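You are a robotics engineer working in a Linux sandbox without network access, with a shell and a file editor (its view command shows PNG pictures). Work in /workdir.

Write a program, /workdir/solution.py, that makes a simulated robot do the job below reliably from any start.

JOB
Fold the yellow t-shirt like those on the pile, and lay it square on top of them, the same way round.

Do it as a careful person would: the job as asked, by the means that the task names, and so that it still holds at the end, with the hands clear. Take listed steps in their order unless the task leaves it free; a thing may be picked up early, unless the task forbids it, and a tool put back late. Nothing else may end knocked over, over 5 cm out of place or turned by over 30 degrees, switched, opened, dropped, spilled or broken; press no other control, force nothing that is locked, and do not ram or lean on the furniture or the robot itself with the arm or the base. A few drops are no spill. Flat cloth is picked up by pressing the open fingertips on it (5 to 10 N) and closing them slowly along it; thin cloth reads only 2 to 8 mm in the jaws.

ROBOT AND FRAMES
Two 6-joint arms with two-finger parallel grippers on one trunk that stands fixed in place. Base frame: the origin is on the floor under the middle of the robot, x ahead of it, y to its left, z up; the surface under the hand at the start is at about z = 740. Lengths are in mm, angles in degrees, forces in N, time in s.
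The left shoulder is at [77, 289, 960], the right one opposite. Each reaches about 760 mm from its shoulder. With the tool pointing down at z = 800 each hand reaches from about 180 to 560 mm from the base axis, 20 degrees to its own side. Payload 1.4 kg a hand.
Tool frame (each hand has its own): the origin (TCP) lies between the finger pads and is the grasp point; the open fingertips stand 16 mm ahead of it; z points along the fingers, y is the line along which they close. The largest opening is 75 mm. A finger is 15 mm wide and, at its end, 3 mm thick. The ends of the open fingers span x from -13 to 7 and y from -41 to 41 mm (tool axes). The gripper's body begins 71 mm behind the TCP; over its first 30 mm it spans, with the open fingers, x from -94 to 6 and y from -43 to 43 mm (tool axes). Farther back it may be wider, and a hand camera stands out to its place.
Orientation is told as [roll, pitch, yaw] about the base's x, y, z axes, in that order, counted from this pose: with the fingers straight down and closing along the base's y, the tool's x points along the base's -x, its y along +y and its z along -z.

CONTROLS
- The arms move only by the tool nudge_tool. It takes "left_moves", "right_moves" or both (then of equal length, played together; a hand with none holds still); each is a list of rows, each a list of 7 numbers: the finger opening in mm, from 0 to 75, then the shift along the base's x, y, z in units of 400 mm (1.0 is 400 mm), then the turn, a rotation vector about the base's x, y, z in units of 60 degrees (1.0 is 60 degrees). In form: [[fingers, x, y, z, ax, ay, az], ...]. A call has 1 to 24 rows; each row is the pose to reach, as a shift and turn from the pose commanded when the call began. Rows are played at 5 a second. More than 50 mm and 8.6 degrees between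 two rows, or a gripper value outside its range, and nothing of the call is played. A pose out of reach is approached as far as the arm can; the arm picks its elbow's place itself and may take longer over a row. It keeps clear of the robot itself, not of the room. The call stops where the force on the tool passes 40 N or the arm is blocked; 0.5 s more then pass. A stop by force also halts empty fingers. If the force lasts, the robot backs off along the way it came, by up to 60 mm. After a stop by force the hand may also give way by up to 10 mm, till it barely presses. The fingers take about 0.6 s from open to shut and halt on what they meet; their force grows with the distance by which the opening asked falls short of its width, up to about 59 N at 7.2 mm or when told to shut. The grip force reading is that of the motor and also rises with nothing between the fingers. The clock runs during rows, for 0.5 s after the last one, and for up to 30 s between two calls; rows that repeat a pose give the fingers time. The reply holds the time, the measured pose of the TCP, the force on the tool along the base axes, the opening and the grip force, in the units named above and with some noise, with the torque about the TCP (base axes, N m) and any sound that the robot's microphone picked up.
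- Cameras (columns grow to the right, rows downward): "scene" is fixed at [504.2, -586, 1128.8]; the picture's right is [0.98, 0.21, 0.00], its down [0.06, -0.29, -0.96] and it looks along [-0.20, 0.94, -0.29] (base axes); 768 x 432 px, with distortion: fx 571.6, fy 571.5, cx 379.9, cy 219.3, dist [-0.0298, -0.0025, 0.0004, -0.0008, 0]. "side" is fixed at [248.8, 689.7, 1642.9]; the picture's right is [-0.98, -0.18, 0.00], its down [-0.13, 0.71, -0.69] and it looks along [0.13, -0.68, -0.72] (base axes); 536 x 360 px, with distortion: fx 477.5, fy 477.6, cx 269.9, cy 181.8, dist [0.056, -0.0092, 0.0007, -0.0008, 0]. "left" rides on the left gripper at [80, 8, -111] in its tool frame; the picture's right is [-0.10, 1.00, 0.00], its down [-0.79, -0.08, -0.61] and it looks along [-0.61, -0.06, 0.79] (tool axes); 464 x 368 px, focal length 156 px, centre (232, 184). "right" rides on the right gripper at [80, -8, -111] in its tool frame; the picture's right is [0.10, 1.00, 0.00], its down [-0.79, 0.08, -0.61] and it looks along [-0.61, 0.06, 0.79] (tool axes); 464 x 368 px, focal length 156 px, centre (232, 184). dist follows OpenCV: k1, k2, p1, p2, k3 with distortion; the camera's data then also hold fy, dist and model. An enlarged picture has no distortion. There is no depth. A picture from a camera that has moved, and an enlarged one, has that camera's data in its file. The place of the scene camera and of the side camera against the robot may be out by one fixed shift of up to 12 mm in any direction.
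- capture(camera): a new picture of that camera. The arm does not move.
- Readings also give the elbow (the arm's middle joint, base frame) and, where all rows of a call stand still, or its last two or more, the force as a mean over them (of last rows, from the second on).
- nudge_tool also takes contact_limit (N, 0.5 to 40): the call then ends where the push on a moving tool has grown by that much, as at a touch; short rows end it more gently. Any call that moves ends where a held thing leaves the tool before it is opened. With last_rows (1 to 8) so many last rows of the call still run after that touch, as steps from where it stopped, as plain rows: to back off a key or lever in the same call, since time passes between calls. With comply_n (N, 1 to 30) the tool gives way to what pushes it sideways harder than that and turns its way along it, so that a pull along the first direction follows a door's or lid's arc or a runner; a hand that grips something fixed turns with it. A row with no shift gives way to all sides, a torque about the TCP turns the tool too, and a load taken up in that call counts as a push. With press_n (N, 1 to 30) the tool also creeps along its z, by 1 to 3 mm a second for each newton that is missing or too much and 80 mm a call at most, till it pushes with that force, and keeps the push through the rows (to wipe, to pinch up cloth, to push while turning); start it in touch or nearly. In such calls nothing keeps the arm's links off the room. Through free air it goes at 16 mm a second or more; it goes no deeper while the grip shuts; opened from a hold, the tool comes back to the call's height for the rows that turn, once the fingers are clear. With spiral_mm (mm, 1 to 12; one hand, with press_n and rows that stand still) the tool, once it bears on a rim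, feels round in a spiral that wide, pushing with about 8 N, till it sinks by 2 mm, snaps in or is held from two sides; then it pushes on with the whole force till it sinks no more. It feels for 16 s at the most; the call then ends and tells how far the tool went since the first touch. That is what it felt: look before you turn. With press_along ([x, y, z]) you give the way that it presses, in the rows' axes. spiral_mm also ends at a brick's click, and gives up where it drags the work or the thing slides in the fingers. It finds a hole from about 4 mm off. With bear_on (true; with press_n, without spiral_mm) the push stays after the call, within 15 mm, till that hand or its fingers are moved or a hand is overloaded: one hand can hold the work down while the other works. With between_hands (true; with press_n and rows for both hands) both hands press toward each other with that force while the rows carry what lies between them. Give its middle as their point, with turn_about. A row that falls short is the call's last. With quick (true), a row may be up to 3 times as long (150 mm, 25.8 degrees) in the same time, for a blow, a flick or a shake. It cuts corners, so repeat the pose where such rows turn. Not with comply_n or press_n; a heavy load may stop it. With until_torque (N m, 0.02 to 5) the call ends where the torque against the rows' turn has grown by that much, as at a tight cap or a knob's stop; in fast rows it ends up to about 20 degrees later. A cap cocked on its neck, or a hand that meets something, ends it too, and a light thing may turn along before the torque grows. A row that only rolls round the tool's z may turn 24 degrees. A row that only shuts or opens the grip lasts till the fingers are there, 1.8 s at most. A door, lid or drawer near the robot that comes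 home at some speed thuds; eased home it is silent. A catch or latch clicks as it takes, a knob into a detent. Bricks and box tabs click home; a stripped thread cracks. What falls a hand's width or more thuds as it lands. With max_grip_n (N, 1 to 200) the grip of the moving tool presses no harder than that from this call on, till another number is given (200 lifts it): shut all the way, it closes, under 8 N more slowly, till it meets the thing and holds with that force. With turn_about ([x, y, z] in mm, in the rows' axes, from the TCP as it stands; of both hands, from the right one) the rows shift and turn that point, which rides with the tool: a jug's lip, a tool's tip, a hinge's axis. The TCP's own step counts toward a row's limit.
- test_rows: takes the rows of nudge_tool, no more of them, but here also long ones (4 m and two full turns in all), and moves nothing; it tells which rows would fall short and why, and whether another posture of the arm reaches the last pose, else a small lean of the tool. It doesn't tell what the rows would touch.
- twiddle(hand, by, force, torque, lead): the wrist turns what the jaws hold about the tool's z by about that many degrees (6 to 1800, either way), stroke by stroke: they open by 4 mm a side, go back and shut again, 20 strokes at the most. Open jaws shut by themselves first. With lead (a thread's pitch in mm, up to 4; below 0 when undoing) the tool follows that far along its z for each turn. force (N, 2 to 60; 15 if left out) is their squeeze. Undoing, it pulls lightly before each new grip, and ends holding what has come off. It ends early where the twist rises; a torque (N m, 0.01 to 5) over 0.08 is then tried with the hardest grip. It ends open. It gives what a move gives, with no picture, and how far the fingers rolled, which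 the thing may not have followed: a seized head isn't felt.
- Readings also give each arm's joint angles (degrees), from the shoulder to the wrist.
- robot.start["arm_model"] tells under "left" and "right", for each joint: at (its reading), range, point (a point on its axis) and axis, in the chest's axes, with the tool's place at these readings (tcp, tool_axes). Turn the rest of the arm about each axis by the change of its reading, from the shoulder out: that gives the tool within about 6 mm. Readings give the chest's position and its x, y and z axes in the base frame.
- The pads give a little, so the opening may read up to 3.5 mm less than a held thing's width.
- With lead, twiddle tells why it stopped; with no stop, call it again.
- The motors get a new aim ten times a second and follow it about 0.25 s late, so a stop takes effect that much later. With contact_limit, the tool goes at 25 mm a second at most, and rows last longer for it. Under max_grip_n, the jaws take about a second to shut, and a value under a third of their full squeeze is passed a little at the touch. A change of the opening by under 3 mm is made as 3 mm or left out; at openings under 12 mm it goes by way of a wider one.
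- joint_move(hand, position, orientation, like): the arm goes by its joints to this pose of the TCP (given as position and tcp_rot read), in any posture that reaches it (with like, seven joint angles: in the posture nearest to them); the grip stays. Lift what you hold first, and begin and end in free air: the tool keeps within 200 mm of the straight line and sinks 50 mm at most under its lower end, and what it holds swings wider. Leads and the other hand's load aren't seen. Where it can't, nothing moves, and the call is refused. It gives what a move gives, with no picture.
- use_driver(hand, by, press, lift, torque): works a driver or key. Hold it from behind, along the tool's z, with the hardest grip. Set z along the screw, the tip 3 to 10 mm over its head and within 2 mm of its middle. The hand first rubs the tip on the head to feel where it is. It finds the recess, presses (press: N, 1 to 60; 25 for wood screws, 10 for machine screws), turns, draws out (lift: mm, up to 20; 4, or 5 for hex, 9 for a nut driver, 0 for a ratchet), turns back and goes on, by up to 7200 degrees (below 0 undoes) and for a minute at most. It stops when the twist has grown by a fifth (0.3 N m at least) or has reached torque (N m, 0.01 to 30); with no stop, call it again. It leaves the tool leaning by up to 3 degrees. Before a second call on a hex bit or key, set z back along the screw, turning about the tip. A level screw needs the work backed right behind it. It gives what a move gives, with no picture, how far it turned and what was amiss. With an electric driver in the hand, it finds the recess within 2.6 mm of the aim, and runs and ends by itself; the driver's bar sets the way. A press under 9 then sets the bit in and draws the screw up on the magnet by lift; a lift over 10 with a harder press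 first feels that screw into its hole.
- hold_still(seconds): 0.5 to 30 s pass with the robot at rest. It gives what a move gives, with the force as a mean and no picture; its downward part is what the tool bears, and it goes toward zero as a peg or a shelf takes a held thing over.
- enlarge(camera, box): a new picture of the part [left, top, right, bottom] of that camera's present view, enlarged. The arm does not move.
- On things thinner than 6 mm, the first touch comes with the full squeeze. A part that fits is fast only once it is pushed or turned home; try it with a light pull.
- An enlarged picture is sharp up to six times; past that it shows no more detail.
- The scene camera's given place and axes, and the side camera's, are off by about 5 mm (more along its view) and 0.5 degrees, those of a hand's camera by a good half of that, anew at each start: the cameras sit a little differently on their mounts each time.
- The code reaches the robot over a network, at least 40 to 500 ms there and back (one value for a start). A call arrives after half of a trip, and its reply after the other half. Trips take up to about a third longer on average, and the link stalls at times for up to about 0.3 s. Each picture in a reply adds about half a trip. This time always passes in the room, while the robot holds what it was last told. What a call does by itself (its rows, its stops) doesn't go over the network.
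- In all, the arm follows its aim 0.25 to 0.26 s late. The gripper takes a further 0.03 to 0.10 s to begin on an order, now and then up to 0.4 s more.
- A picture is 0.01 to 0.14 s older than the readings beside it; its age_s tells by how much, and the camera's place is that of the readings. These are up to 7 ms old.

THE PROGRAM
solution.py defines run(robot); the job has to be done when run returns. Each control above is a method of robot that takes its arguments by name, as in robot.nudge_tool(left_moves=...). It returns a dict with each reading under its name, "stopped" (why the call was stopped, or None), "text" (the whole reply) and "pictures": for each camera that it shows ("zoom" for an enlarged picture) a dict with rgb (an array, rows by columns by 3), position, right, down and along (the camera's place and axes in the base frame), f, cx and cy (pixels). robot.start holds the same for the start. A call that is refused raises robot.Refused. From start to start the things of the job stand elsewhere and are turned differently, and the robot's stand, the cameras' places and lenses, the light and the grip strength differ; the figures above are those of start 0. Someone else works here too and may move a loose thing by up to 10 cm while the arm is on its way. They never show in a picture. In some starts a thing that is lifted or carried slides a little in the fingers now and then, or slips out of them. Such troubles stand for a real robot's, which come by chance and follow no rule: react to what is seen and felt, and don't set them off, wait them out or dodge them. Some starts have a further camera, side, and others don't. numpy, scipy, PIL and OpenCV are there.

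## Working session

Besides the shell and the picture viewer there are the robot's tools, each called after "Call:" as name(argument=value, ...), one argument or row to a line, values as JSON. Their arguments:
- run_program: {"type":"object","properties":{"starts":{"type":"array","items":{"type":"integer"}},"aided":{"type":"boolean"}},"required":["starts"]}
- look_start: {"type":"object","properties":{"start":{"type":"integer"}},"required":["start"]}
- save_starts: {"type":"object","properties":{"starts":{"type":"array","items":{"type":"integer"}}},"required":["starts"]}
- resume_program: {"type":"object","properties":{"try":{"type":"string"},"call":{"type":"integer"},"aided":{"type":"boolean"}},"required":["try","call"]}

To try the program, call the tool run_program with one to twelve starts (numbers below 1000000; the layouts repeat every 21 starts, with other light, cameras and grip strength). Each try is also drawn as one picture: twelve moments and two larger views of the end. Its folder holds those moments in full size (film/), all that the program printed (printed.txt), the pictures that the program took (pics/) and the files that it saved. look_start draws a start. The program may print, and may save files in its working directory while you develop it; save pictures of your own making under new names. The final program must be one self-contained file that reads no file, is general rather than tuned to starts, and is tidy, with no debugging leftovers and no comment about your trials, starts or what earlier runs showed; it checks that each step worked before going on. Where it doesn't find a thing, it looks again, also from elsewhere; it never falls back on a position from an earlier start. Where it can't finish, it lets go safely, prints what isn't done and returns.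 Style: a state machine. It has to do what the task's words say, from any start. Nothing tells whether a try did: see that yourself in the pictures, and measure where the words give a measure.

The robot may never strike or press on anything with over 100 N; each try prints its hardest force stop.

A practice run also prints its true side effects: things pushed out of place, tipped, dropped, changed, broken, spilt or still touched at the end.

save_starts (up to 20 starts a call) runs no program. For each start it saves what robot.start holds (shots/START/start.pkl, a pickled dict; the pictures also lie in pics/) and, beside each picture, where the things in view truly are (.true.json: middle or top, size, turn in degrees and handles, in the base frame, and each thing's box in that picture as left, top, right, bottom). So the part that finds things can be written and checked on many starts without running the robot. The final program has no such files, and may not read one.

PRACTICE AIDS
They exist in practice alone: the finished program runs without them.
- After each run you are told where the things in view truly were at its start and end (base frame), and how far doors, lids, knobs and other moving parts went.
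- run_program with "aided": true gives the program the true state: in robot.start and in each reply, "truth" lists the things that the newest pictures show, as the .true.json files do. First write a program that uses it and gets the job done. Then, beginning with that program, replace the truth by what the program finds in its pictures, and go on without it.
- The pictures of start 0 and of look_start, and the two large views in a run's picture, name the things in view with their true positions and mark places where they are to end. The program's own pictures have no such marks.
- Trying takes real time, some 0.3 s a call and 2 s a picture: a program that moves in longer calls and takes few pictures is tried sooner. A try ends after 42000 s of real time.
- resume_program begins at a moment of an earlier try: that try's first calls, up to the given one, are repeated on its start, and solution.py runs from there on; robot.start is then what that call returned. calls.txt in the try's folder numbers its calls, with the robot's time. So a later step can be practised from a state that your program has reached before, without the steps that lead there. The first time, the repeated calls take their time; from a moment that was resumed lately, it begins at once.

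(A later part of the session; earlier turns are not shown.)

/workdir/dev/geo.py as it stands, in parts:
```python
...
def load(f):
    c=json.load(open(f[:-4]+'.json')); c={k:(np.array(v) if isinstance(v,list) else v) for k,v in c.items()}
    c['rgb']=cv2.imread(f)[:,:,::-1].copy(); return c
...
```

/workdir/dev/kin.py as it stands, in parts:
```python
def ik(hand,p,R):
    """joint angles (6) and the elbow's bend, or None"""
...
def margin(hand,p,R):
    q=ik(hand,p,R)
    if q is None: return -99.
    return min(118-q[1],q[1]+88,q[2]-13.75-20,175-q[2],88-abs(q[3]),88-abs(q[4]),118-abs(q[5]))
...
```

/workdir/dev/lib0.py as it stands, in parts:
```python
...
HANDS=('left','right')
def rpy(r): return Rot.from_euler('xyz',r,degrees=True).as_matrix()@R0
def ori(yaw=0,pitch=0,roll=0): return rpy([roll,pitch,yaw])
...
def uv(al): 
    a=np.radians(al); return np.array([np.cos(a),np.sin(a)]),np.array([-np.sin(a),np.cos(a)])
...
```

```bash
cd /workdir; cat dev/e3.py; cat dev/e2.py; cat runs/007_start0/T.txt | cut -c1-900
```

```text
def run(robot):
    b=Bot(robot); rng=np.random.default_rng(int(robot.start['left_position'][0]*10)); D=[]
    b.go(step=45,left=([330,330,950],ori(0)),right=([330,-300,950],ori(0)))
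    for k in range(45):
        W={}
        for h,sg in (('left',1),('right',-1)):
            while True:
                if k%3==0: p=np.array([rng.uniform(280,580),sg*rng.uniform(170,420),rng.uniform(850,1050)]); R=ori(rng.uniform(-70,70),rng.uniform(-25,10))
                else: p=b.cmd[h][0]+rng.normal(size=3)*(25,8)[k%3-1]; R=b.cmd[h][1]
                if p[2]>840 and sg*p[1]>150:
                    p,R,a=reachable(h,p+16*R[:,2],R,8)
                    if a<40 and bar_gap(balls(h,p,R))>40: break
            W[h]=(p,R)
        c0=dict(b.cmd); b.go(step=(25,45)[k%2],hold=(0,2)[k%4//2],**W)
        D.append(dict(c0=c0,c1=dict(b.cmd),r={k:v for k,v in b.last.items() if k not in('pictures',)}))
        if k%9==8: b.snap('left','right')
    T=[]
    b.go(step=45,left=([330,330,900],ori(0),40),right=([330,-150,1000],ori(0)))
    b.go(step=45,left=([380,470,790],ori(0),40))
    b.go(n=12,left=([380,470,735],),contact_limit=3); T.append(b.last['text'])
    b.go(n=4,left=(None,),press_n=6); T.append(b.last['text'])
    b.go(n=1,left=(None,None,0),press_n=6); T.append(b.last['text'])
    b.go(left=(b.cmd['left'][0]+[0,0,60],)); T.append(b.last['text']+str(b.cmd['left'][0]))
    b.go(step=45,left=([400,120,900],ori(30),40),right=([400,-120,900],ori(-30),40))
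    for yl,yr in ((0,0),(-90,90),(90,90),(30,-30),(-60,60)):
        b.go(step=45,left=([400,150,900],ori(yl),5),right=([400,-150,900],ori(yr),5))
        r=robot.test_rows(left_moves=[[5,0,-k*6/400,0,0,0,0] for k in range(1,25)],right_moves=[[5,0,k*6/400,0,0,0,0] for k in range(1,25)]); T.append(f'{yl},{yr} '+r['text'])
    b.go(step=20,left=([400,20,900],),right=([400,-20,900],)); T.append(b.last['text'])
    pickle.dump(D,open('D.pkl','wb')); open('T.txt','w').write('\n=====\n'.join(T))
VAR={310.6:dict(drag=1,gap=30,mode='press',ncl=3,t0=-75),
     267.6:dict(drag=2,gap=40,mode=20,ncl=2,t0=-75),
     300.6:dict(drag=1,gap=40,mode=20,ncl=1,t0=-100),
     314.2:dict(drag=2,gap=30,mode='press',ncl=1,t0=-100)}
def frame(t):
    c=np.array(t['own_corners'])[:,:2]; o=(c[0]+c[1])/2; al=ang(np.array(t['neck'][:2])-o); return o,al
def run(robot):
    b=Bot(robot); V=VAR[robot.start['left_position'][0]]; print(V)
    o,al=frame(b.truth()); u,v=uv(al)
    AL=-60; C=np.array([450.,110]); U,Vv=uv(AL); O=C-223*U
    la=(70,120) if V['drag']==1 else (190,130)
    RL=find_pinch('left',o+la[0]*u+la[1]*v,[al+60,al+45,al+30])
    for a in range(290,100,-15):
        RR=find_pinch('right',o+a*u-135*v,[al+60,al+45,al+30],(0,10,20,30))
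        if RR is not None: break
    loc={'left':la,'right':(a,-135)}; print(loc)
    pinch(b,{'left':(o+la[0]*u+la[1]*v,RL),'right':(o+a*u-135*v,RR)},gap=V['gap'],mode=V['mode'],nclose=V['ncl'])
    R={'left':RL,'right':RR}; W={h:[] for h in HANDS}
    mid0=o+223*u
    for s in (0,.2,.4,.6,.8,1):
        A=al+(AL-al)*s**1.5; uu,vv=uv(A); m=mid0+(C-mid0)*min(1,s*1.5)
        for h in HANDS:
            p,Q,_=reachable(h,np.r_[m+(loc[h][0]-223)*uu+loc[h][1]*vv,758],Rz(A-al)@R[h]); W[h].append((p,Q))
    b.go(step=20,**W); log(b,'dragged'); b.snap('side')
    release(b,30)
    t=survey(b,'after drag')
    c=np.array(t['own_corners'])[:,:2]; nk=np.array(t['neck'][:2])
    e=(c[0]-c[1])/np.linalg.norm(c[0]-c[1]); ph=c[1]+69*e+18*np.array([e[1],-e[0]])
    A=ang(c[2]-nk)-ang([346-434.6,-252.3]); uu,vv=uv(A); ps=nk+(404-434.6)*uu-97*vv
    al=ang(ps-ph); L=np.linalg.norm(ps-ph); print('line',ph,ps,al,L)
    R={'left':find_pinch('left',ph,[al]),'right':find_pinch('right',ps,[al])}
    pinch(b,{'left':(ph,R['left']),'right':(ps,R['right'])},gap=V['gap'],mode=V['mode'],nclose=V['ncl'])
    b.snap('left','right')
    L=np.linalg.norm(tip(b,'left')-tip(b,'right'))+3
    def line(path,step):
        W={h:[] for h in HANDS}
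        for t,z,ln in path:
            for h,s in (('left',-1),('right',1)):
                p,Q,a=reachable(h,np.r_[C+(s*L/2-12)*U+t*Vv,740+z],lean(ori(AL),Vv,ln)); W[h].append((p,Q))
        b.go(step=step,**W)
    line([(-70,80,0),(-50,190,10)],25); b.snap('scene','side'); log(b,'half up')
    line([(-70,290,20),(V['t0']-15,380,25)],25); b.snap('scene','side'); log(b,'up'); b.truth()
    line([(V['t0'],350,25),(0,280,25),(65,215,25)],18); b.snap('scene','side'); log(b,'out'); b.truth()
    line([(62,160,20),(-20,80,15)],18); b.snap('scene','side'); log(b,'back'); b.truth()
    line([(-75,25,10),(-90,4,10)],15); b.snap('scene','side','left','right'); log(b,'down'); b.truth()
    release(b,22)
    t=survey(b,'after zigzag')
    nk=np.array(t['neck'][:2]); c=np.array(t['own_corners'])[:,:2]; al=ang(nk-(c[0]+c[1])/2); u,v=uv(al); M=nk-(434.6-211)*u
    print('mid',M,al)
    R={'left':ori(al+90,6),'right':ori(al+90,-30)}
    pinch(b,{'left':(M+74*v,R['left']),'right':(M-74*v,R['right'])},gap=V['gap']+15,mode=V['mode'],nclose=V['ncl'],z=745)
    b.snap('left','right')
    w=np.linalg.norm(tip(b,'left')-tip(b,'right'))/2+2
    A2=-30; F=np.array([350.,130]); u2,v2=uv(A2)
    def half(path,step):
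        W={h:[] for h in HANDS}
        for m,z,A,ln in path:
            uu,vv=uv(A)
            for h,s in (('left',1),('right',-1)):
                p,Q,a=reachable(h,np.r_[m+s*w*vv,740+z],lean(Rz(A-al)@R[h],uu,ln)); W[h].append((p,Q))
        b.go(step=step,**W)
    half([(M,130,al,8)],25); b.snap('scene','side'); log(b,'h half up')
    half([(M,255,al,22),(F+240*u2,255,A2,42)],25); b.snap('scene','side'); log(b,'h up'); b.truth()
    half([(F+110*u2,110,A2,25)],18); b.snap('scene','side')
    half([(F+20*u2,25,A2,12),(F,8,A2,10)],18); b.snap('scene','side','left','right'); log(b,'h down'); b.truth()
    release(b,28)
    survey(b,'after half')
time: 98.3
left_position: [382.0, 473.8, 770.4]
left_tcp_rot: [1.1, -0.4, 0.8]
left_ft_force: [0.8, -0.4, -1.5]
left_moment: [0.0, -0.02, 0.01]
left_finger_gap: 40.0
left_grip_force: 0.1
left_joint angles: [-25.1, 41.8, 0.0, 97.2, 40.2, 90.9, -24.4]
left_elbow: [237.1, 383.0, 1157.2]
right_position: [328.3, -152.1, 1001.3]
right_tcp_rot: [1.1, -0.3, 0.4]
right_ft_force: [-0.8, -1.0, -0.3]
right_moment: [0.03, -0.01, -0.02]
right_finger_gap: 75.1
right_grip_force: 0.1
right_joint angles: [25.0, 15.8, 0.0, 81.6, 81.9, 89.1, 24.5]
right_elbow: [143.0, -261.0, 1213.9]
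left joints allow a turn about the tool's z of: [90.0, -150.0]
chest position: [-0.1, 0.1, 960.1]
chest axes: [[1.0, 0.0, 0.0], [0.0, 1.0, 0.0], [0.0, 0.0, 1.0]]
stopped in row 8 (left hand): the force on the tool changed by as much as was asked; the commanded pose now lies on the row's line, as far along as the tool got
=====
time: 99.8
left_position: [383.6, 474.7, 769.7]
left_tcp_rot: [1.3, -0.9, 0.8]
left_ft_force: [-0.8, -0.2, 2.7]
left_mean force: [0.27, 0.35, 0.61]
left_moment: [-0.06, 0.07, 0.02]
left_finger_gap: 40.0
left_grip_force: 0.1
left_joint angles: [-25.2, 41.9, 0.0, 97.3, 39.5, 90.9, -24.4]
left_elbow: [238.0, 383.0, 1157.0]
right_position: [328.3, -152.1, 1001.3]
right_tcp_rot: [1.1, -0.3, 0.4]
right_ft_force: [0.5, -0.7, 0.7]
right_mean force: [-0.32, -0.38, -0.52]
right_moment: [0.0, 0.0, 0.04]
right_finger_gap: 75.1
right_grip_force: 0.1
right_joint angles: [25.0, 15.8, 0.0, 81.6, 81.9, 89.1, 24.5]
right_elbow: [143.0, -261.0, 1213.9]
left joints allow a turn about the tool's z of: [90.0, -150.0]
chest position: [-0.1, 0.1, 960.1]
chest axes: [[1.0, 0.0, 0.0], [0.0, 1.0, 0.0], [0.0, 0.0, 1.0]]
=====
time: 100.9
left_position: [384.0, 475.2, 769.5]
left_tcp_rot: [1.4, -1.0, 0.8]
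left_ft_force: [-0.3, 0.0, 2.2]
left_moment: [0.0, 0.1, 0.0]
left_finger_gap: 0.0
left_grip_force: 45.1
left_joint angles: [-25.2, 41.9, 0.0, 97.3, 39.4, 90.8, -24.4]
left_elbow: [237.1, 384.0, 1157.0]
right_position: [328.3, -152.1, 1001.3]
right_tcp_rot: [1.1, -0.3, 0.4]
right_ft_force: [-0.8, 0.8, 0.0]
right_moment: [0.01, 0.0, 0.03]
right_finger_gap: 75.1
right_grip_force: 0.0
right_joint angles: [25.0, 15.8, 0.0, 81.6, 81.9, 89.1, 24.5]
right_elbow: [143.0, -261.0, 1213.9]
left joints allow a turn about the tool's z of: [90.0, -150.0]
chest position: [-0.1, 0.1, 960.1]
chest axes: [[1.0, 0.0, 0.0], [0.0, 1.0, 0.0], [0.0, 0.0, 1.0]]
=====
time: 102.1
left_position: [383.2, 474.1, 810.8]
left_tcp_rot: [1.1, -0.4, 0.8]
left_ft_force: [-0.1, -0.3, -2.1]
left_moment: [0.0, -0.06, 0.01]
left_finger_gap: 0.0
left_grip_force: 45.5
left_joint angles: [-25.1, 37.4, 0.0, 94.3, 47.5, 90.8, -24.3]
left_elbow: [222.9, 376.9, 1169.9]
right_position: [328.3, -152.1, 1001.3]
right_tcp_rot: [1.1, -0.3, 0.4]
right_ft_force: [-0.4, 0.2, -0.3]
right_moment: [0.01, -0.01, 0.01]
right_finger_gap: 75.1
right_grip_force: 0.1
right_joint angles: [25.0, 15.8, 0.0, 81.6, 81.9, 89.1, 24.5]
right_elbow: [143.0, -261.0, 1213.9]
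left joints allow a turn about the tool's z of: [90.0, -150.0]
chest position: [-0.1, 0.1, 960.1]
chest axes: [[1.0, 0.0, 0.0], [0.0, 1.0, 0.0], [0.0, 0.0, 1.0]][382.  473.8 830.4]
=====
0,0 every row is in reach
=====
-90,90 every row is in reach
=====
90,90 left hand would fall short: row 14, 15, 16, 17, 18, 19, 20, 21, 22, 23, 24 (row 14: joint 6 at its end (1 is at the shoulder); short by 7.0 mm and 0.0 degrees; no clear posture reaches the last pose from here; it does with the tool turned by [-21.0, 21.0, 0.0] degrees about the base axes)
=====
30,-30 every row is in reach
=====
-60,60 left hand would fall short: row 7 (row 7: the arm would meet the other arm; short by 4.0 mm and 0.0 degrees; no clear posture reaches the last pose from here; it does with the tool turned by [-8.0, -29.0, 0.0] degrees about the base axes)
=====
time: 126.4
left_position: [399.6, 141.3, 888.3]
left_tcp_rot: [-0.3, 0.4, -59.2]
left_ft_force: [5.7, -2.2, 1.5]
left_moment: [-0.05, 0.05, 0.11]
left_finger_gap: 5.5
left_grip_force: 0.0
left_joint angles: [28.5, 33.9, 0.0, 81.5, 65.1, 90.0, -30.7]
left_elbow: [207.0, 220.0, 1178.9]
left hand out of reach, approached as far as the arm can: row 3 (row 3: the arm would meet the other arm; short by 10.0 mm and 0.0 degrees)
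right_position: [399.7, -143.4, 900.0]
right_tcp_rot: [0.9, -0.1, 59.7]
right_ft_force: [5.3, 2.7, 0.3]
right_moment: [0.05, 0.06, -0.09]
right_finger_gap: 5.2
right_grip_force: 0.0
right_joint angles: [27.9, 33.0, 0.0, 80.2, 67.1, 89.2, -31.8]
right_elbow: [205.1, -223.0, 1180.9]
right hand out of reach, approached as far as the arm can: row 3 (row 3: the arm would meet the other arm; short by 11.0 mm and 0.0 degrees)
left joints allow a turn about the tool's z of: [80.0, -150.0]
right joints allow a turn about the tool's z of: [160.0, -80.0]
chest position: [0.0, 0.1, 960.1]
chest axes: [[1.0, 0.0, -0.0001], [0.0, 1.0, 0.0], [0.0001, 0.0, 1.0]]
stops so far: 1
stopped in row 3 (left hand): the arm was blocked (arm near the other arm); the commanded pose is now the measured one
```

```bash
cd /workdir; for s in 1 2 3 4 5; do echo "## $s"; grep -E "^(-?[0-9]+,-?[0-9]+ |stopped|left hand|right hand)" runs/007_start$s/T.txt | cut -c1-330; grep -E "left_position|left_mean" runs/007_start$s/T.txt; done; tail -25 runs/007_start0/calls.txt | cut -c1-260
```

```text
## 1
stopped in row 8 (left hand): the force on the tool changed by as much as was asked; the commanded pose now lies on the row's line, as far along as the tool got
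0,0 every row is in reach
-90,90 every row is in reach
90,90 left hand would fall short: row 9 (row 9: the arm would meet the other arm; short by 5.0 mm and 0.0 degrees; no clear posture reaches the last pose from here; it does with the tool turned by [-13.0, -8.0, 0.0] degrees about the base axes)
30,-30 every row is in reach
-60,60 left hand would fall short: row 9 (row 9: the arm would meet the other arm; short by 5.0 mm and 0.0 degrees; no clear posture reaches the last pose from here; it does with the tool turned by [-13.0, -8.0, 0.0] degrees about the base axes)
left hand out of reach, approached as far as the arm can: row 3 (row 3: the arm would meet the other arm; short by 8.0 mm and 0.0 degrees)
left_position: [385.7, 468.7, 772.9]
left_position: [387.8, 469.1, 772.0]
left_mean force: [1.74, 0.32, 0.99]
left_position: [388.0, 469.0, 771.8]
left_position: [384.4, 467.6, 810.2]
left_position: [395.9, 99.5, 892.3]
## 2
stopped in row 8 (left hand): the force on the tool changed by as much as was asked; the commanded pose now lies on the row's line, as far along as the tool got
0,0 every row is in reach
-90,90 right hand would fall short: row 6 (row 6: the arm would meet the other arm; short by 6.0 mm and 0.0 degrees; no clear posture reaches the last pose from here; it does with the tool turned by [30.0, 0.0, 0.0] degrees about the base axes)
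90,90 left hand would fall short: row 14, 15, 16, 17, 18, 19, 20, 21, 22, 23, 24 (row 14: joint 6 at its end (1 is at the shoulder); short by 7.0 mm and 0.0 degrees; no clear posture reaches the last pose from here; it does with the tool turned by [-21.0, 21.0, 0.0] degrees about the base axes)
30,-30 right hand would fall short: row 17 (row 17: the arm would meet the other arm; short by 6.0 mm and 0.0 degrees; another posture of the arm reaches the last pose)
-60,60 left hand would fall short: row 7 (row 7: the arm would meet the other arm; short by 6.0 mm and 0.0 degrees; no clear posture reaches the last pose from here; it does with the tool turned by [-8.0, -29.0, 0.0] degrees about the base axes)
left hand out of reach, approached as far as the arm can: row 3 (row 3: the arm would meet the other arm; short by 10.0 mm and 0.0 degrees)
right hand out of reach, approached as far as the arm can: row 3 (row 3: the arm would meet the other arm; short by 10.0 mm and 0.0 degrees)
stopped in row 3 (left hand): the arm was blocked (arm near the other arm); the commanded pose is now the measured one
left_position: [384.9, 472.4, 771.2]
left_position: [386.5, 473.3, 770.4]
left_mean force: [-0.44, -0.25, 0.81]
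left_position: [388.7, 474.2, 769.1]
left_position: [382.8, 471.5, 805.4]
left_position: [398.1, 134.5, 884.3]
## 3
stopped in row 11 (left hand): the force on the tool changed by as much as was asked; the commanded pose now lies on the row's line, as far along as the tool got
0,0 every row is in reach
-90,90 left hand would fall short: row 6 (row 6: the arm would meet the other arm; short by 4.0 mm and 0.0 degrees; no clear posture reaches the last pose from here; it does with the tool turned by [-21.0, -21.0, 0.0] degrees about the base axes)
90,90 left hand would fall short: row 14, 15, 16, 17, 18, 19, 20, 21, 22, 23, 24 (row 14: joint 6 at its end (1 is at the shoulder); short by 7.0 mm and 0.0 degrees; no clear posture reaches the last pose from here; it does with the tool turned by [-21.0, 21.0, 0.0] degrees about the base axes)
right hand would fall short: row 15 (row 15: the arm would meet the other arm; short by 6.0 mm and 0.0 degrees; another posture of the arm reaches the last pose)
30,-30 every row is in reach
-60,60 every row is in reach
left hand out of reach, approached as far as the arm can: row 3 (row 3: the arm would meet the other arm; short by 11.0 mm and 0.0 degrees)
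right hand out of reach, approached as far as the arm can: row 3 (row 3: the arm would meet the other arm; short by 19.0 mm and 0.0 degrees)
left_position: [385.1, 471.3, 757.9]
left_position: [386.2, 471.6, 757.3]
left_mean force: [0.26, -0.22, 0.71]
left_position: [386.8, 471.9, 757.1]
left_position: [383.4, 470.1, 798.2]
left_position: [399.2, 102.8, 894.4]
## 4
stopped in row 12 (left hand): the force on the tool changed by as much as was asked; the commanded pose now lies on the row's line, as far along as the tool got
0,0 every row is in reach
-90,90 left hand would fall short: row 6 (row 6: the arm would meet the other arm; short by 5.0 mm and 0.0 degrees; no clear posture reaches the last pose from here; it does with the tool turned by [-21.0, -21.0, 0.0] degrees about the base axes)
90,90 left hand would fall short: row 14, 15, 16, 17, 18, 19, 20, 21, 22, 23, 24 (row 14: the arm would meet the other arm; short by 4.0 mm and 0.0 degrees; no clear posture reaches the last pose from here; it does with the tool turned by [-21.0, 21.0, 0.0] degrees about the base axes)
30,-30 every row is in reach
-60,60 left hand would fall short: row 7 (row 7: the arm would meet the other arm; short by 3.0 mm and 0.0 degrees; no clear posture reaches the last pose from here; it does with the tool turned by [-8.0, -29.0, 0.0] degrees about the base axes)
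left hand out of reach, approached as far as the arm can: row 3 (row 3: the arm would meet the other arm; short by 19.0 mm and 0.0 degrees)
right hand out of reach, approached as far as the arm can: row 3 (row 3: the arm would meet the other arm; short by 9.0 mm and 0.0 degrees)
left_position: [381.7, 467.8, 756.6]
left_position: [381.9, 468.1, 756.0]
left_mean force: [1.06, -0.98, 2.98]
left_position: [382.8, 472.8, 755.4]
left_position: [378.2, 470.7, 791.3]
left_position: [396.9, 117.3, 889.2]
## 5
stopped in row 12 (left hand): the force on the tool changed by as much as was asked; the commanded pose now lies on the row's line, as far along as the tool got
0,0 every row is in reach
-90,90 every row is in reach
90,90 left hand would fall short: row 14, 15, 16, 17, 18, 19, 20, 21, 22, 23, 24 (row 14: joint 6 at its end (1 is at the shoulder); short by 5.0 mm and 1.0 degrees; no clear posture reaches the last pose from here; it does with the tool turned by [-21.0, 21.0, 0.0] degrees about the base axes)
30,-30 every row is in reach
-60,60 every row is in reach
left hand out of reach, approached as far as the arm can: row 3 (row 3: the arm would meet the other arm; short by 10.0 mm and 0.0 degrees)
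right hand out of reach, approached as far as the arm can: row 3 (row 3: the arm would meet the other arm; short by 10.0 mm and 0.0 degrees)
stopped in row 3 (left hand): the arm was blocked (arm near the other arm); the commanded pose is now the measured one
left_position: [386.1, 470.2, 756.8]
left_position: [386.1, 470.3, 756.4]
left_mean force: [0.41, -0.04, 2.05]
left_position: [386.7, 467.4, 755.8]
left_position: [384.1, 466.5, 793.6]
left_position: [400.0, 141.9, 886.0]
51 85.4 s nudge_tool
52 88.3 s nudge_tool
53 89.9 s nudge_tool
54 91.0 s nudge_tool
55 91.2 s capture
56 91.5 s capture
57 94.2 s nudge_tool
58 95.9 s nudge_tool
59 98.3 s nudge_tool
60 99.8 s nudge_tool
61 100.9 s nudge_tool
62 102.1 s nudge_tool
63 104.6 s nudge_tool
64 106.3 s nudge_tool
65 106.6 s test_rows
66 109.9 s nudge_tool
67 110.1 s test_rows
68 115.6 s nudge_tool
69 116.7 s nudge_tool
70 116.9 s test_rows
71 121.3 s nudge_tool
72 121.5 s test_rows
73 125.0 s nudge_tool
74 125.2 s test_rows
75 126.4 s nudge_tool
```

```bash
cd /workdir; cat > dev/a7.py <<'E'
import sys,pickle,numpy as np
exec(open('dev/lib0.py').read()); exec(open('dev/kin.py').read())
for s in range(6):
    D=pickle.load(open(f'runs/007_start{s}/D.pkl','rb'))
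    for h in HANDS:
        rows=[]
        for d in D:
            q0=ik(h,*d['c0'][h]); q1=ik(h,*d['c1'][h]); r=d['r']
            qm=ik(h,np.array(r[h+'_position']),rpy(r[h+'_tcp_rot']))
            if r['stopped']: continue
            rows.append(np.r_[q1-q0,qm-q1,np.array(r[h+'_position'])-d['c1'][h][0]])
        A=np.array(rows)
        out=[]
        for j in range(6):
            big=np.abs(A[:,j])>3
            X=np.c_[np.ones(big.sum()),np.sign(A[big,j])]
            c=np.linalg.lstsq(X,A[big,6+j],rcond=None)[0]
            out.append(f'{c[0]:5.2f}/{c[1]:5.2f}/{np.std(A[big,6+j]-X@c):4.2f}')
        print(s,h[0],' '.join(out),A[:,12:].mean(0),A[:,12:].std(0))
E
python3 dev/a7.py
```

```text
0 l  0.01/-0.26/0.13  0.01/-1.26/0.46  0.23/-0.98/0.37 -0.06/-1.19/0.55  0.04/-0.87/0.67 -0.12/-1.39/0.58 [-0.5 -0.1 -3.9] [4.2 2.7 8. ]
0 r  0.00/-0.32/0.15 -0.00/-0.94/0.38  0.22/-0.90/0.45  0.05/-1.11/0.70  0.07/-0.94/0.25  0.09/-1.34/0.51 [-0.8 -0.8 -0.5] [3.9 2.4 4.4]
1 l -0.01/-0.40/0.19  0.07/-1.15/0.51  0.08/-1.05/0.54 -0.09/-1.09/0.79  0.10/-0.99/0.32  0.10/-1.00/0.52 [-0.8  0.1 -0.2] [4.1 3.2 6.7]
1 r -0.01/-0.34/0.14  0.04/-1.33/0.51  0.02/-0.82/0.47 -0.06/-0.95/0.58 -0.02/-0.74/0.24  0.19/-1.07/0.40 [ 0.2  0.5 -2.2] [3.5 2.7 6.6]
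2 l  0.02/-0.40/0.15  0.11/-1.21/0.40  0.19/-0.96/0.37 -0.39/-1.02/0.56 -0.04/-0.79/0.29 -0.04/-1.08/0.42 [ 0.4  0.  -2.3] [4.3 3.3 8.7]
2 r  0.08/-0.21/0.16  0.19/-1.29/0.57  0.21/-1.04/0.66 -0.36/-1.28/1.01  0.01/-0.81/0.22 -0.13/-1.17/0.68 [-0.   0.2 -2.6] [4.7 2.6 6.3]
3 l  0.01/-0.29/0.19 -0.16/-1.15/0.39  0.37/-1.13/0.30 -0.15/-0.95/0.69 -0.07/-0.86/0.24 -0.05/-1.10/0.58 [-0.1  0.6 -0.2] [4.1 2.4 4.8]
3 r  0.03/-0.28/0.15 -0.01/-1.15/0.42  0.21/-1.00/0.60 -0.15/-1.04/0.85  0.17/-0.84/0.51  0.13/-1.17/0.53 [ 0.2  0.2 -1.2] [4.5 2.8 6. ]
4 l -0.02/-0.38/0.17  0.21/-1.27/0.91  0.17/-1.11/0.75  0.37/-0.93/0.61 -0.06/-0.88/0.12 -0.12/-0.97/0.45 [-0.9  0.9 -5.2] [3.4 3.2 8.6]
4 r  0.05/-0.35/0.16  0.20/-1.28/0.40  0.15/-0.96/0.68  0.10/-0.95/0.61 -0.03/-0.86/0.20 -0.09/-1.05/0.53 [-1.   0.1 -0.9] [4.6 2.5 7.7]
5 l  0.06/-0.34/0.16  0.08/-1.16/0.34  0.28/-1.10/0.33 -0.08/-0.92/0.33 -0.19/-0.76/0.52  0.09/-1.08/0.61 [-0.4  0.2 -0.1] [3.6 2.7 6.2]
5 r  0.01/-0.26/0.12  0.10/-1.51/0.47  0.27/-1.04/0.42 -0.15/-1.02/0.70  0.08/-0.98/0.22  0.02/-1.16/0.51 [ 0.4 -0.4 -0.7] [4.  2.7 8.7]
```

```bash
cd /workdir; cat dev/pm.py dev/rv.py dev/geo.py; ls runs/006_start14 runs/006_start14/pics | head -120 | tr '\n' ' '; python3 dev/pm.py 006_start14 'side|scene' 4 480
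```

```text
import sys,glob,cv2,os,numpy as np,re
# usage: pm.py rundir pattern cols width [from to]
d=sys.argv[1]; pat=sys.argv[2]; cols=int(sys.argv[3]); w=int(sys.argv[4])
if not os.path.isdir(d): d=sorted(glob.glob(f'/workdir/runs/{d}*'))[-1]
fs=[f for f in sorted(glob.glob(d+'/pics/*.png')) if re.search(pat,os.path.basename(f))]
if len(sys.argv)>5: fs=[f for f in fs if int(sys.argv[5])<=int(os.path.basename(f).split('_')[0])<=int(sys.argv[6])]
ims=[cv2.imread(f) for f in fs]
h=max(int(w*i.shape[0]/i.shape[1]) for i in ims)
rows=(len(ims)+cols-1)//cols
o=np.zeros((rows*h,cols*w,3),np.uint8)
for k,(f,im) in enumerate(zip(fs,ims)):
    hh=int(w*im.shape[0]/im.shape[1]); t=cv2.resize(im,(w,hh),interpolation=cv2.INTER_AREA)
    t=np.clip(t*1.25,0,255).astype(np.uint8)
    cv2.putText(t,os.path.basename(f)[:-4],(4,14),0,0.5,(0,0,255),1)
    o[k//cols*h:k//cols*h+hh,k%cols*w:(k%cols+1)*w]=t
cv2.imwrite('/workdir/dev/t.png',o); print(d,len(fs),o.shape)
import sys,re,os; sys.path.insert(0,'/workdir/dev')
from geo import *
# rv.py out-cols  run:pic[:z] ...   rectified top views
cols=int(sys.argv[1]); ims=[]
box=[float(x) for x in os.environ.get('BOX','150,750,-250,450,1.5').split(',')]
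for a in sys.argv[2:]:
    a=a.split(':'); d=sorted(glob.glob(f'/workdir/runs/{a[0]}'))[-1]; f=glob.glob(f'{d}/pics/{a[1]}*.png')[0]
    o=np.clip(rect(load(f),float(a[2]) if len(a)>2 else 745,*box)*1.25,0,255).astype(np.uint8)
    o=grid(o,int(box[0]),int(box[1]),int(box[2]),int(box[3]),box[4]); cv2.putText(o,a[0]+' '+os.path.basename(f)[:-4],(30,o.shape[0]-6),0,.5,(0,0,255),1); ims.append(o)
while len(ims)%cols: ims.append(ims[0]*0)
cv2.imwrite('/workdir/dev/t.png',np.vstack([np.hstack(ims[i:i+cols]) for i in range(0,len(ims),cols)]))
import numpy as np,cv2,json,pickle,glob
def load(f):
    c=json.load(open(f[:-4]+'.json')); c={k:(np.array(v) if isinstance(v,list) else v) for k,v in c.items()}
    c['rgb']=cv2.imread(f)[:,:,::-1].copy(); return c
def project(c,P):
    d=np.asarray(P,float)-c['position']
    z=d@c['along']; x=d@c['right']/z; y=d@c['down']/z
    if 'dist' in c:
        k1,k2,p1,p2,k3=c['dist']; r2=x*x+y*y; s=1+k1*r2+k2*r2**2+k3*r2**3
        x,y=x*s+2*p1*x*y+p2*(r2+2*x*x), y*s+p1*(r2+2*y*y)+2*p2*x*y
        z=np.where(r2<1.2,z,-1)
    u=np.stack([c['f']*x+c['cx'],c.get('fy',c['f'])*y+c['cy']],-1)
    u[z<=0]=-1e4
    return u
def rect(c,z=742,x0=50,x1=950,y0=-750,y1=650,res=2.):
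    X,Y=np.meshgrid(np.arange(x1,x0,-res),np.arange(y1,y0,-res),indexing='ij')
    u=project(c,np.stack([X,Y,np.full_like(X,z)],-1)).astype(np.float32)-0.5
    o=cv2.remap(c['rgb'],u[...,0],u[...,1],cv2.INTER_LINEAR)[:,:,::-1].copy()
    return o
def grid(o,x0=50,x1=950,y0=-750,y1=650,res=2.,step=100):
    for x in range(int(np.ceil((x0+3)/step)*step),x1,step):
        r=int((x1-x)/res); o[r,::3]=(255,255,0); cv2.putText(o,str(x),(0,r),0,0.35,(255,255,0),1)
    for y in range(int(np.ceil((y0+3)/step)*step),y1,step):
        r=int((y1-y)/res); o[::3,r]=(255,255,0); cv2.putText(o,str(y),(r,10),0,0.35,(255,255,0),1)
    return o
runs/006_start14: calls.txt film film.png pics printed.txt solution.py  runs/006_start14/pics: 000_left.json 000_left.png 000_right.json 000_right.png 000_scene.json 000_scene.png 000_side.json 000_side.png 009_side.json 009_side.png 014_scene.json 014_scene.png 015_side.json 015_side.png 016_left.json 016_left.png 017_right.json 017_right.png 025_left.json 025_left.png 026_right.json 026_right.png 028_scene.json 028_scene.png 029_side.json 029_side.png 031_scene.json 031_scene.png 032_side.json 032_side.png 034_scene.json 034_scene.png 035_side.json 035_side.png 037_scene.json 037_scene.png 038_side.json 038_side.png 040_scene.json 040_scene.png 041_side.json 041_side.png 042_left.json 042_left.png 043_right.json 043_right.png 048_scene.json 048_scene.png 049_side.json 049_side.png 050_left.json 050_left.png 051_right.json 051_right.png 059_left.json 059_left.png 060_right.json 060_right.png 062_scene.json 062_scene.png 063_side.json 063_side.png 065_scene.json 065_scene.png 066_side.json 066_side.png 068_scene.json 068_scene.png 069_side.json 069_side.png 071_scene.json 071_scene.png 072_side.json 072_side.png 073_left.json 073_left.png 074_right.json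 074_right.png 079_scene.json 079_scene.png 080_side.json 080_side.png 081_left.json 081_left.png 082_right.json 082_right.png /workdir/runs/006_start14 27 (2254, 1920, 3)
```

View /workdir/dev/t.png

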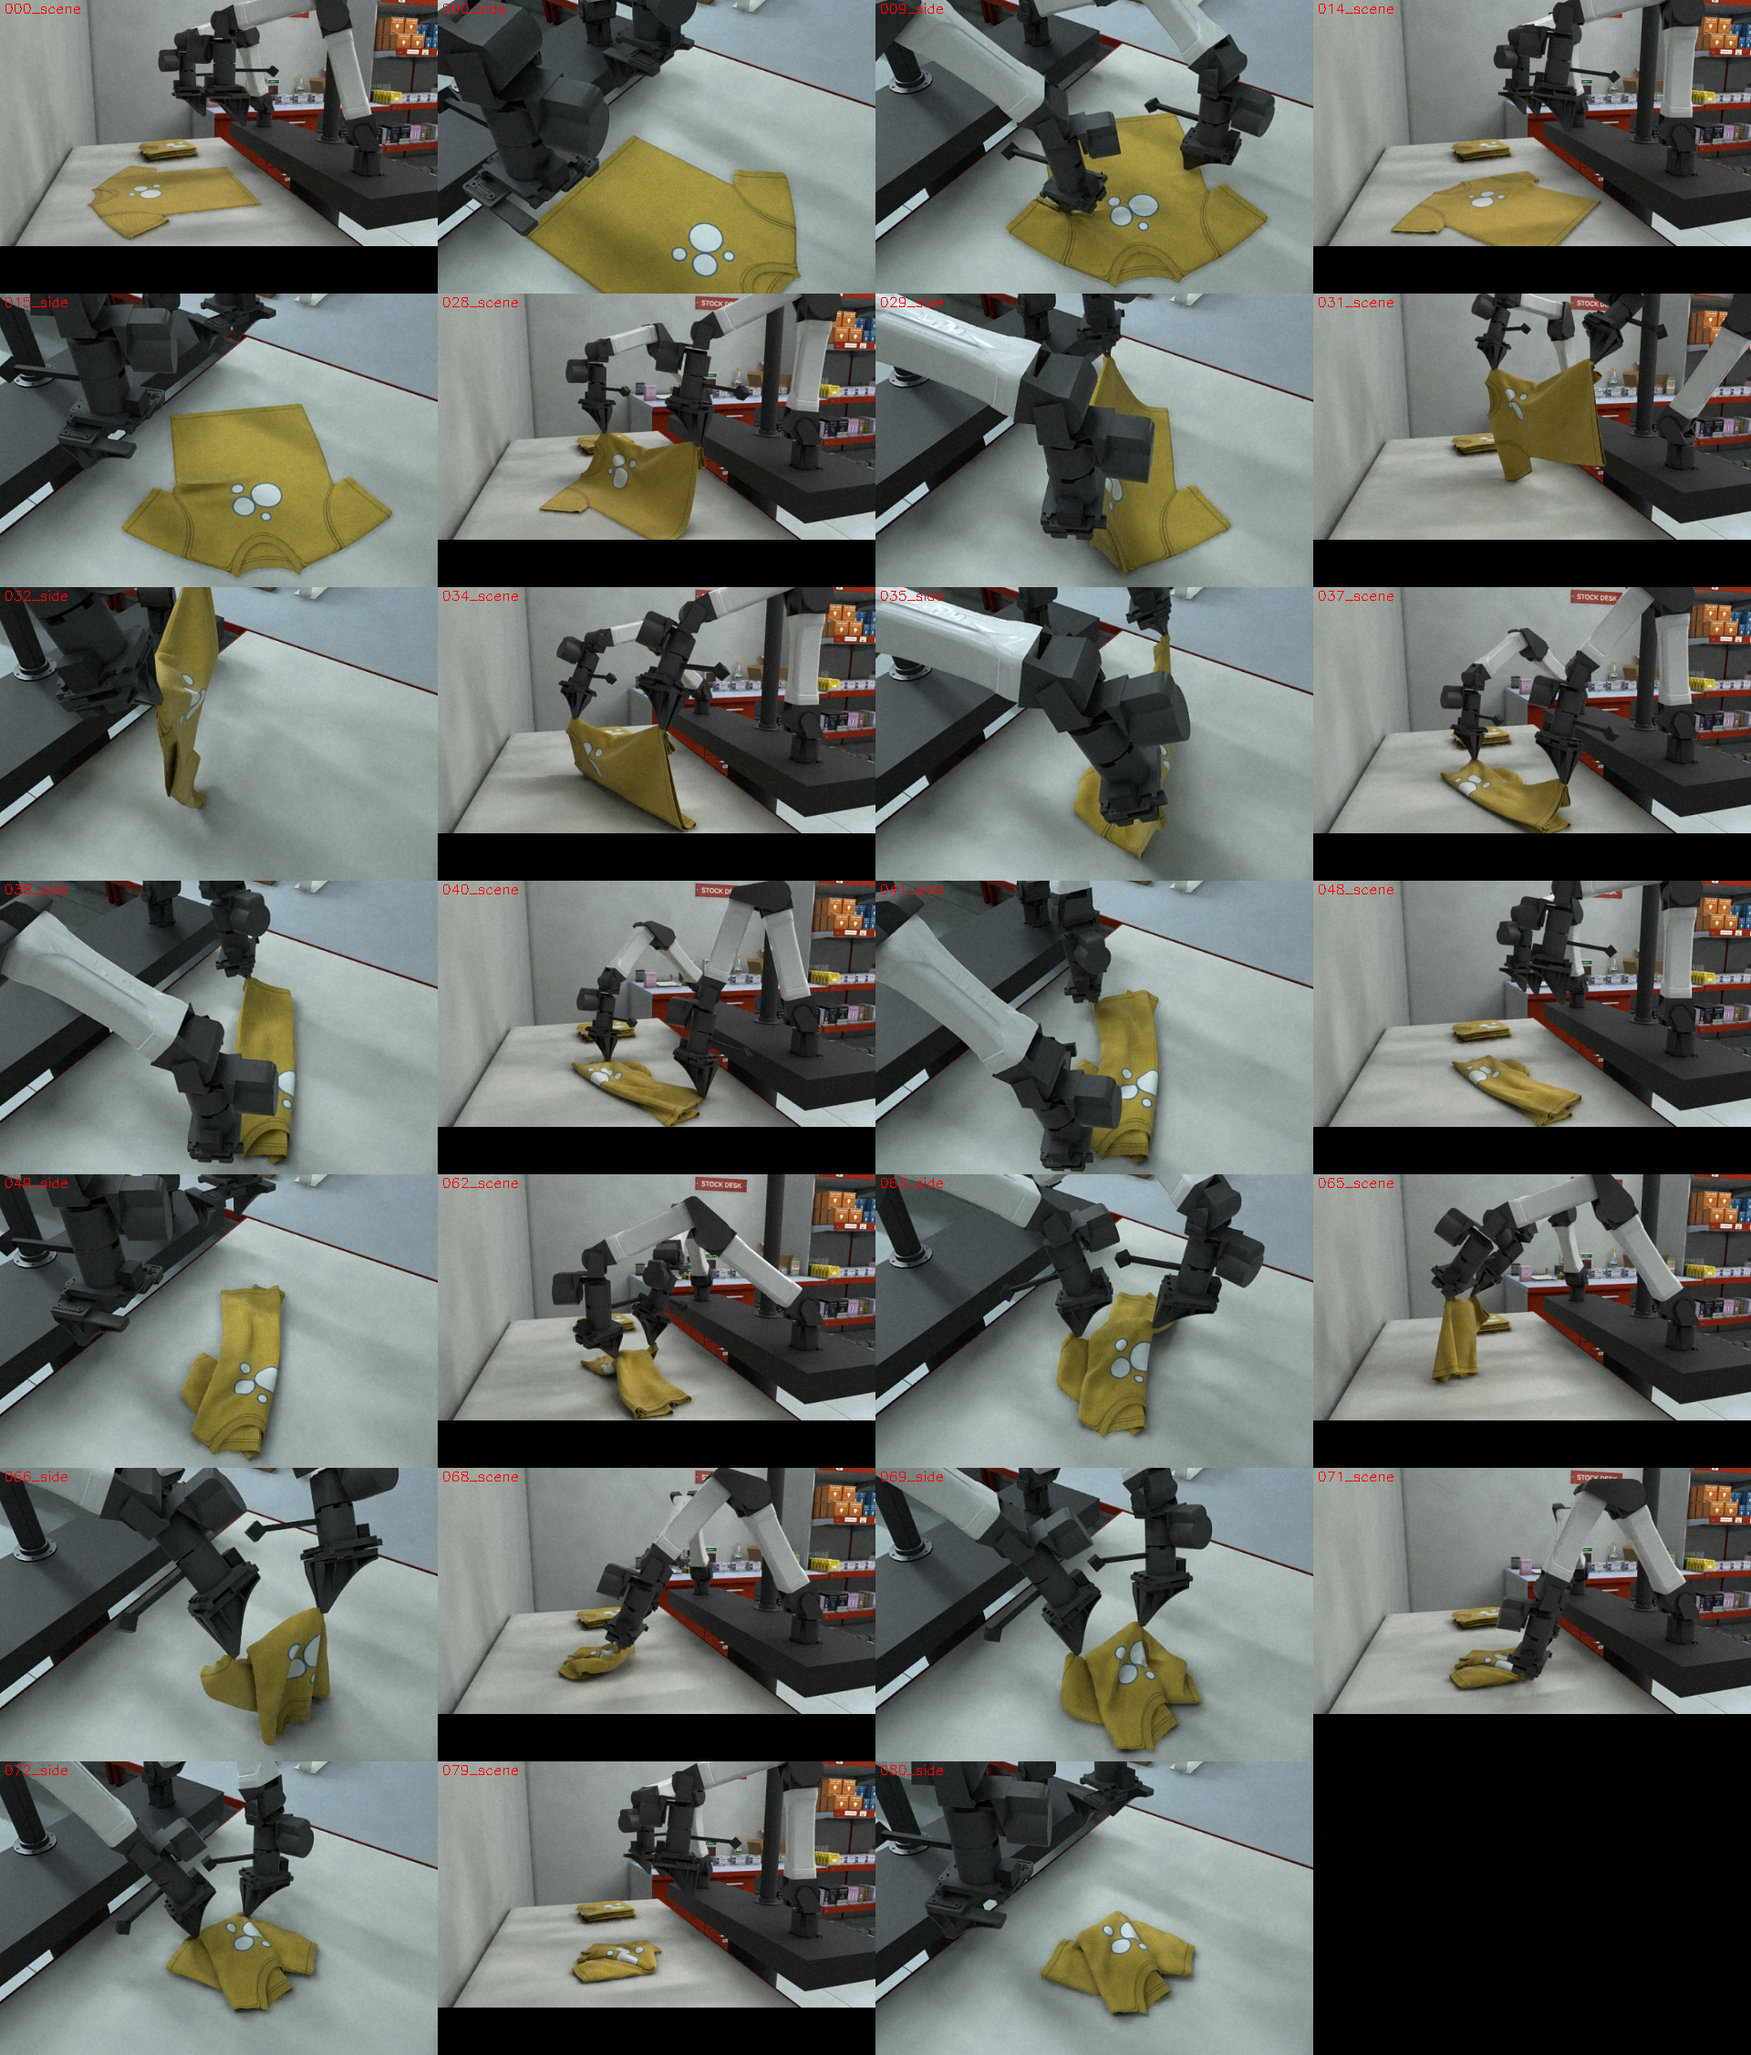

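```bash
cd /workdir; cat > dev/s2.py <<'E'
import sys,pickle,glob,json,numpy as np
exec(open('dev/lib0.py').read()); exec(open('dev/kin.py').read())
for s in range(21):
    T={}
    for f in glob.glob(f'shots/{s}/pics/*.true.json'):
        j=json.load(open(f)); j=j if isinstance(j,list) else j.get('things',j)
        for t in j: T[t['name']]=t
    if s==0: print(json.dumps(T)[:1500])
    p=[t for k,t in T.items() if 'pile' in k or 'folded' in k]
    sh=T.get('yellow t-shirt')
    if not p: print(s,list(T)); continue
    p=p[-1]; c=np.array(p.get('centre',p.get('middle')))[:2]; ph=(p.get('yaw',p.get('turn'))+90+90)%180-90; u,v=uv(ph)
    D=lambda q:np.linalg.norm(q-[60,300])
    print(s,c,round(ph),'NL',c-114*u+95*v,round(D(c-114*u+95*v)),'FL',c+114*u+95*v,round(D(c+114*u+95*v)),'NR',round(D(c-114*u-95*v)))
for z in (770,800,850,900,1000):
    out=[]
    for pt in (30,45,60,75,85):
        r=[x for x in range(300,900,5) if margin('left',np.array([60+x,300,z])-16*ori(0,-pt)[:,2],ori(0,-pt))>=0]
        out.append(max(r) if r else None)
    print(z,out)
E
python3 dev/s2.py
```

```text
{"yellow t-shirt": {"name": "yellow t-shirt", "centre": [469.0, 71.0, 742.0], "corners": [[247.0, -107.0, 742.0], [597.0, -175.0, 743.0], [571.0, 329.0, 743.0], [229.0, 225.0, 742.0]], "top_z": 748.0, "own_corners": [[229.0, 225.0, 742.0], [247.0, -107.0, 742.0], [597.0, -175.0, 743.0], [571.0, 329.0, 743.0]], "lies_open": 1.0, "neck": [672.0, 82.0, 742.0], "box": [124, 59, 309, 224]}, "folded yellow t-shirt": {"name": "folded yellow t-shirt", "centre": [457.0, -405.0, 750.0], "size": [189.0, 229.0, 21.0], "yaw": -67.0, "tilt": 0, "foot_top_z": [738.0, 762.0], "box": [16, 128, 83, 172]}}
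0 [ 457. -405.] 23 NL [ 314.9 -362.1] 709 FL [ 524.8 -273. ] 738 NR 899
1 [ 476. -457.] 19 NL [ 337.3 -404.3] 757 FL [ 552.9 -330.1] 800 NR 947
2 [ 332. -359.] 22 NL [ 190.7 -313.6] 627 FL [ 402.1 -228.2] 629 NR 815
3 [ 376. -317.] 16 NL [ 240.2 -257.1] 586 FL [ 459.4 -194.3] 635 NR 775
4 [ 360. -301.] 31 NL [ 213.4 -278.3] 598 FL [ 408.8 -160.9] 578 NR 783
5 [ 550. -377.] -20 NL [ 475.4 -248.7] 688 FL [ 689.6 -326.7] 888 NR 807
6 [ 316. -347.] 15 NL [ 181.3 -284.7] 597 FL [ 401.5 -225.7] 627 NR 787
7 [ 428. -309.] -30 NL [ 376.8 -169.7] 567 FL [ 574.2 -283.7] 778 NR 672
8 [ 451. -327.] -1 NL [ 338.7 -230. ] 599 FL [ 566.6 -234. ] 736 NR 771
9 [ 427. -303.] 1 NL [ 311.4 -210. ] 569 FL [ 539.3 -206. ] 697 NR 745
10 [ 432. -445.] 8 NL [ 305.9 -366.8] 711 FL [ 531.7 -335.1] 791 NR 897
11 [ 538. -248.] 9 NL [ 410.5 -172. ] 588 FL [ 635.7 -136.3] 722 NR 761
12 [ 451. -305.] -28 NL [ 394.9 -167.6] 575 FL [ 596.3 -274.6] 786 NR 681
13 [ 383. -449.] -30 NL [ 331.8 -309.7] 668 FL [ 529.2 -423.7] 863 NR 794
14 [ 449. -394.] 6 NL [ 325.7 -311.4] 667 FL [ 552.4 -287.6] 767 NR 850
15 [ 482. -487.] 19 NL [ 343.3 -434.3] 787 FL [ 558.9 -360.1] 827 NR 977
16 [ 342. -310.] -32 NL [ 295.7 -169. ] 525 FL [ 489.  -289.8] 729 NR 644
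17 [ 463. -368.] -27 NL [ 404.6 -231.6] 633 FL [ 607.7 -335.1] 839 NR 747
18 [ 407. -446.] 5 NL [ 285.2 -361.3] 699 FL [ 512.3 -341.4] 785 NR 884
19 [ 473. -472.] 11 NL [ 343.  -400.5] 755 FL [ 566.8 -357. ] 830 NR 943
20 [ 442. -390.] -7 NL [ 340.4 -281.8] 646 FL [ 566.7 -309.6] 793 NR 812
770 [615, 675, 725, 755, 760]
800 [610, 675, 725, 760, 770]
850 [600, 665, 725, 760, 775]
900 [580, 655, 715, 760, 775]
1000 [530, 610, 680, 740, 765]
```

```bash
cd /workdir; cat > dev/a7b.py <<'E'
import sys,pickle,numpy as np
exec(open('dev/lib0.py').read()); exec(open('dev/kin.py').read())
from scipy.optimize import least_squares
def fk(hand,q):
    az,q2,q4,q5,be,ro=np.radians(q); rad=np.array([np.cos(az),np.sin(az),0]); t=np.array([-rad[1],rad[0],0]); up=np.array([0,0,1.])
    d=lambda a:rad*np.cos(a)+up*np.sin(a)
    down=q2+q4+q5-np.pi/2; n=d(-down); fwd=d(np.pi/2-down)
    W=np.array([60,300*(1 if hand=='left' else -1),960.])+20*rad+264*d(np.pi/2-q2)+252.2*d(np.pi/2-q2-q4+np.radians(13.75))+74*n
    z=n*np.cos(be)+t*np.sin(be); x=-(fwd*np.cos(ro)+np.cross(fwd,z)*np.sin(ro))
    return W+166.3*z+44*x,np.c_[x,np.cross(z,x),z]
p=np.array([400,100,850.]);R=ori(30,-20,10); print(fk('left',ik('left',p,R))[0],np.abs(fk('left',ik('left',p,R))[1]-R).max())
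for s in range(6):
    D=pickle.load(open(f'runs/007_start{s}/D.pkl','rb'))
    for h in HANDS:
        paths=[];M=[];Q0=[];ok=[]
        prev=None
        for d in D:
            (p0,Ra),(p1,Rb)=d['c0'][h],d['c1'][h]; rv=Rot.from_matrix(Rb@Ra.T).as_rotvec()
            P=[ik(h,p0+(p1-p0)*t,Rot.from_rotvec(rv*t).as_matrix()@Ra) for t in np.linspace(0,1,15)]
            qm=ik(h,np.array(d['r'][h+'_position']),rpy(d['r'][h+'_tcp_rot']))
            if prev is not None and not d['r']['stopped'] and all(x is not None for x in P) and 'out of reach' not in d['r']['text']: paths.append(P);M.append(qm);Q0.append(prev)
            prev=qm
        paths=np.array(paths);M=np.array(M);Q0=np.array(Q0)
        def sim(x):
            q=Q0.copy()
            for k in range(15): q=np.clip(q,paths[:,k]+x[6:]-x[:6],paths[:,k]+x[6:]+x[:6])
            return q
        r=least_squares(lambda x:(sim(x)-M).ravel(),np.r_[.3,1.2,1,1,.9,1.1,np.zeros(6)],loss='soft_l1',f_scale=.3)
        q=sim(r.x); E=np.array([fk(h,a)[0]-fk(h,b)[0] for a,b in zip(q,M)])
        x0=np.r_[.33,1.35,1.1,1.15,.9,1.2,np.zeros(6)]; E0=np.array([fk(h,a)[0]-fk(h,b)[0] for a,b in zip(sim(x0),M)])
        print(s,h[0],len(M),np.round(r.x,2).tolist(),np.round((q-M).std(0),2).tolist(),E.std(0),E0.std(0))
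E
python3 dev/a7b.py
```

```text
[400. 100. 850.] 2.7755575615628914e-16
0 l 44 [0.31, 1.4, 0.98, 1.07, 1.01, 1.06, 0.0, 0.05, 0.17, -0.02, 0.06, -0.0] [0.14, 0.41, 0.39, 0.38, 0.14, 0.44] [1.7 1.1 2.5] [1.9 1.2 2.7]
0 r 44 [0.33, 1.08, 0.97, 0.97, 0.9, 1.02, 0.0, -0.07, 0.18, 0.01, 0.06, 0.1] [0.15, 0.31, 0.29, 0.45, 0.15, 0.42] [1.8 1.  1.9] [1.9 0.9 2.1]
1 l 44 [0.45, 1.25, 1.05, 1.03, 0.97, 0.84, -0.02, 0.17, 0.08, 0.11, -0.0, 0.02] [0.19, 0.41, 0.48, 0.42, 0.15, 0.39] [1.8 1.2 2.5] [1.9 1.3 2.4]
1 r 44 [0.39, 1.28, 0.87, 0.98, 0.79, 0.89, -0.02, 0.17, -0.02, 0.09, 0.01, 0.15] [0.18, 0.4, 0.45, 0.41, 0.12, 0.32] [1.7 1.2 2.6] [1.9 1.2 2.7]
2 l 44 [0.45, 1.33, 1.03, 1.0, 0.78, 0.86, 0.05, 0.17, 0.19, -0.15, -0.01, -0.06] [0.15, 0.36, 0.34, 0.36, 0.16, 0.33] [1.7 1.1 2.4] [1.8 1.3 2.3]
2 r 44 [0.26, 1.31, 1.17, 1.24, 0.84, 0.82, 0.06, 0.13, 0.32, -0.06, -0.01, 0.01] [0.16, 0.48, 0.61, 0.59, 0.14, 0.52] [2.9 1.1 2.9] [2.8 1.3 2.9]
3 l 44 [0.31, 1.28, 1.09, 1.07, 0.86, 0.87, 0.04, -0.1, 0.4, -0.08, -0.06, 0.0] [0.17, 0.29, 0.29, 0.31, 0.18, 0.49] [1.6 1.3 1.7] [1.6 1.3 1.7]
3 r 44 [0.35, 1.15, 0.96, 0.9, 0.88, 0.97, 0.0, 0.13, 0.12, 0.09, -0.07, 0.06] [0.14, 0.4, 0.51, 0.54, 0.12, 0.32] [1.9 1.1 2.3] [2.1 1.1 2. ]
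4 l 44 [0.43, 1.59, 1.18, 0.96, 0.84, 0.82, 0.01, 0.17, 0.23, 0.09, -0.03, -0.06] [0.17, 0.67, 0.65, 0.56, 0.13, 0.36] [2.1 1.3 3.9] [2.  1.5 4.1]
4 r 44 [0.36, 1.33, 1.09, 0.9, 0.81, 0.79, 0.05, 0.15, 0.11, 0.11, -0.08, -0.14] [0.19, 0.39, 0.46, 0.46, 0.14, 0.43] [1.5 1.3 2.4] [1.7 1.4 2.5]
5 l 44 [0.39, 1.28, 1.06, 0.93, 0.84, 0.79, 0.06, 0.01, 0.18, -0.05, -0.07, 0.02] [0.14, 0.36, 0.34, 0.32, 0.17, 0.41] [1.6 1.1 2.2] [1.8 1.2 2.2]
5 r 44 [0.32, 1.49, 1.01, 1.03, 0.92, 0.88, 0.01, 0.18, 0.22, -0.09, 0.06, 0.04] [0.13, 0.42, 0.42, 0.46, 0.16, 0.36] [2.2 1.1 3. ] [2.5 1.2 3.6]
```

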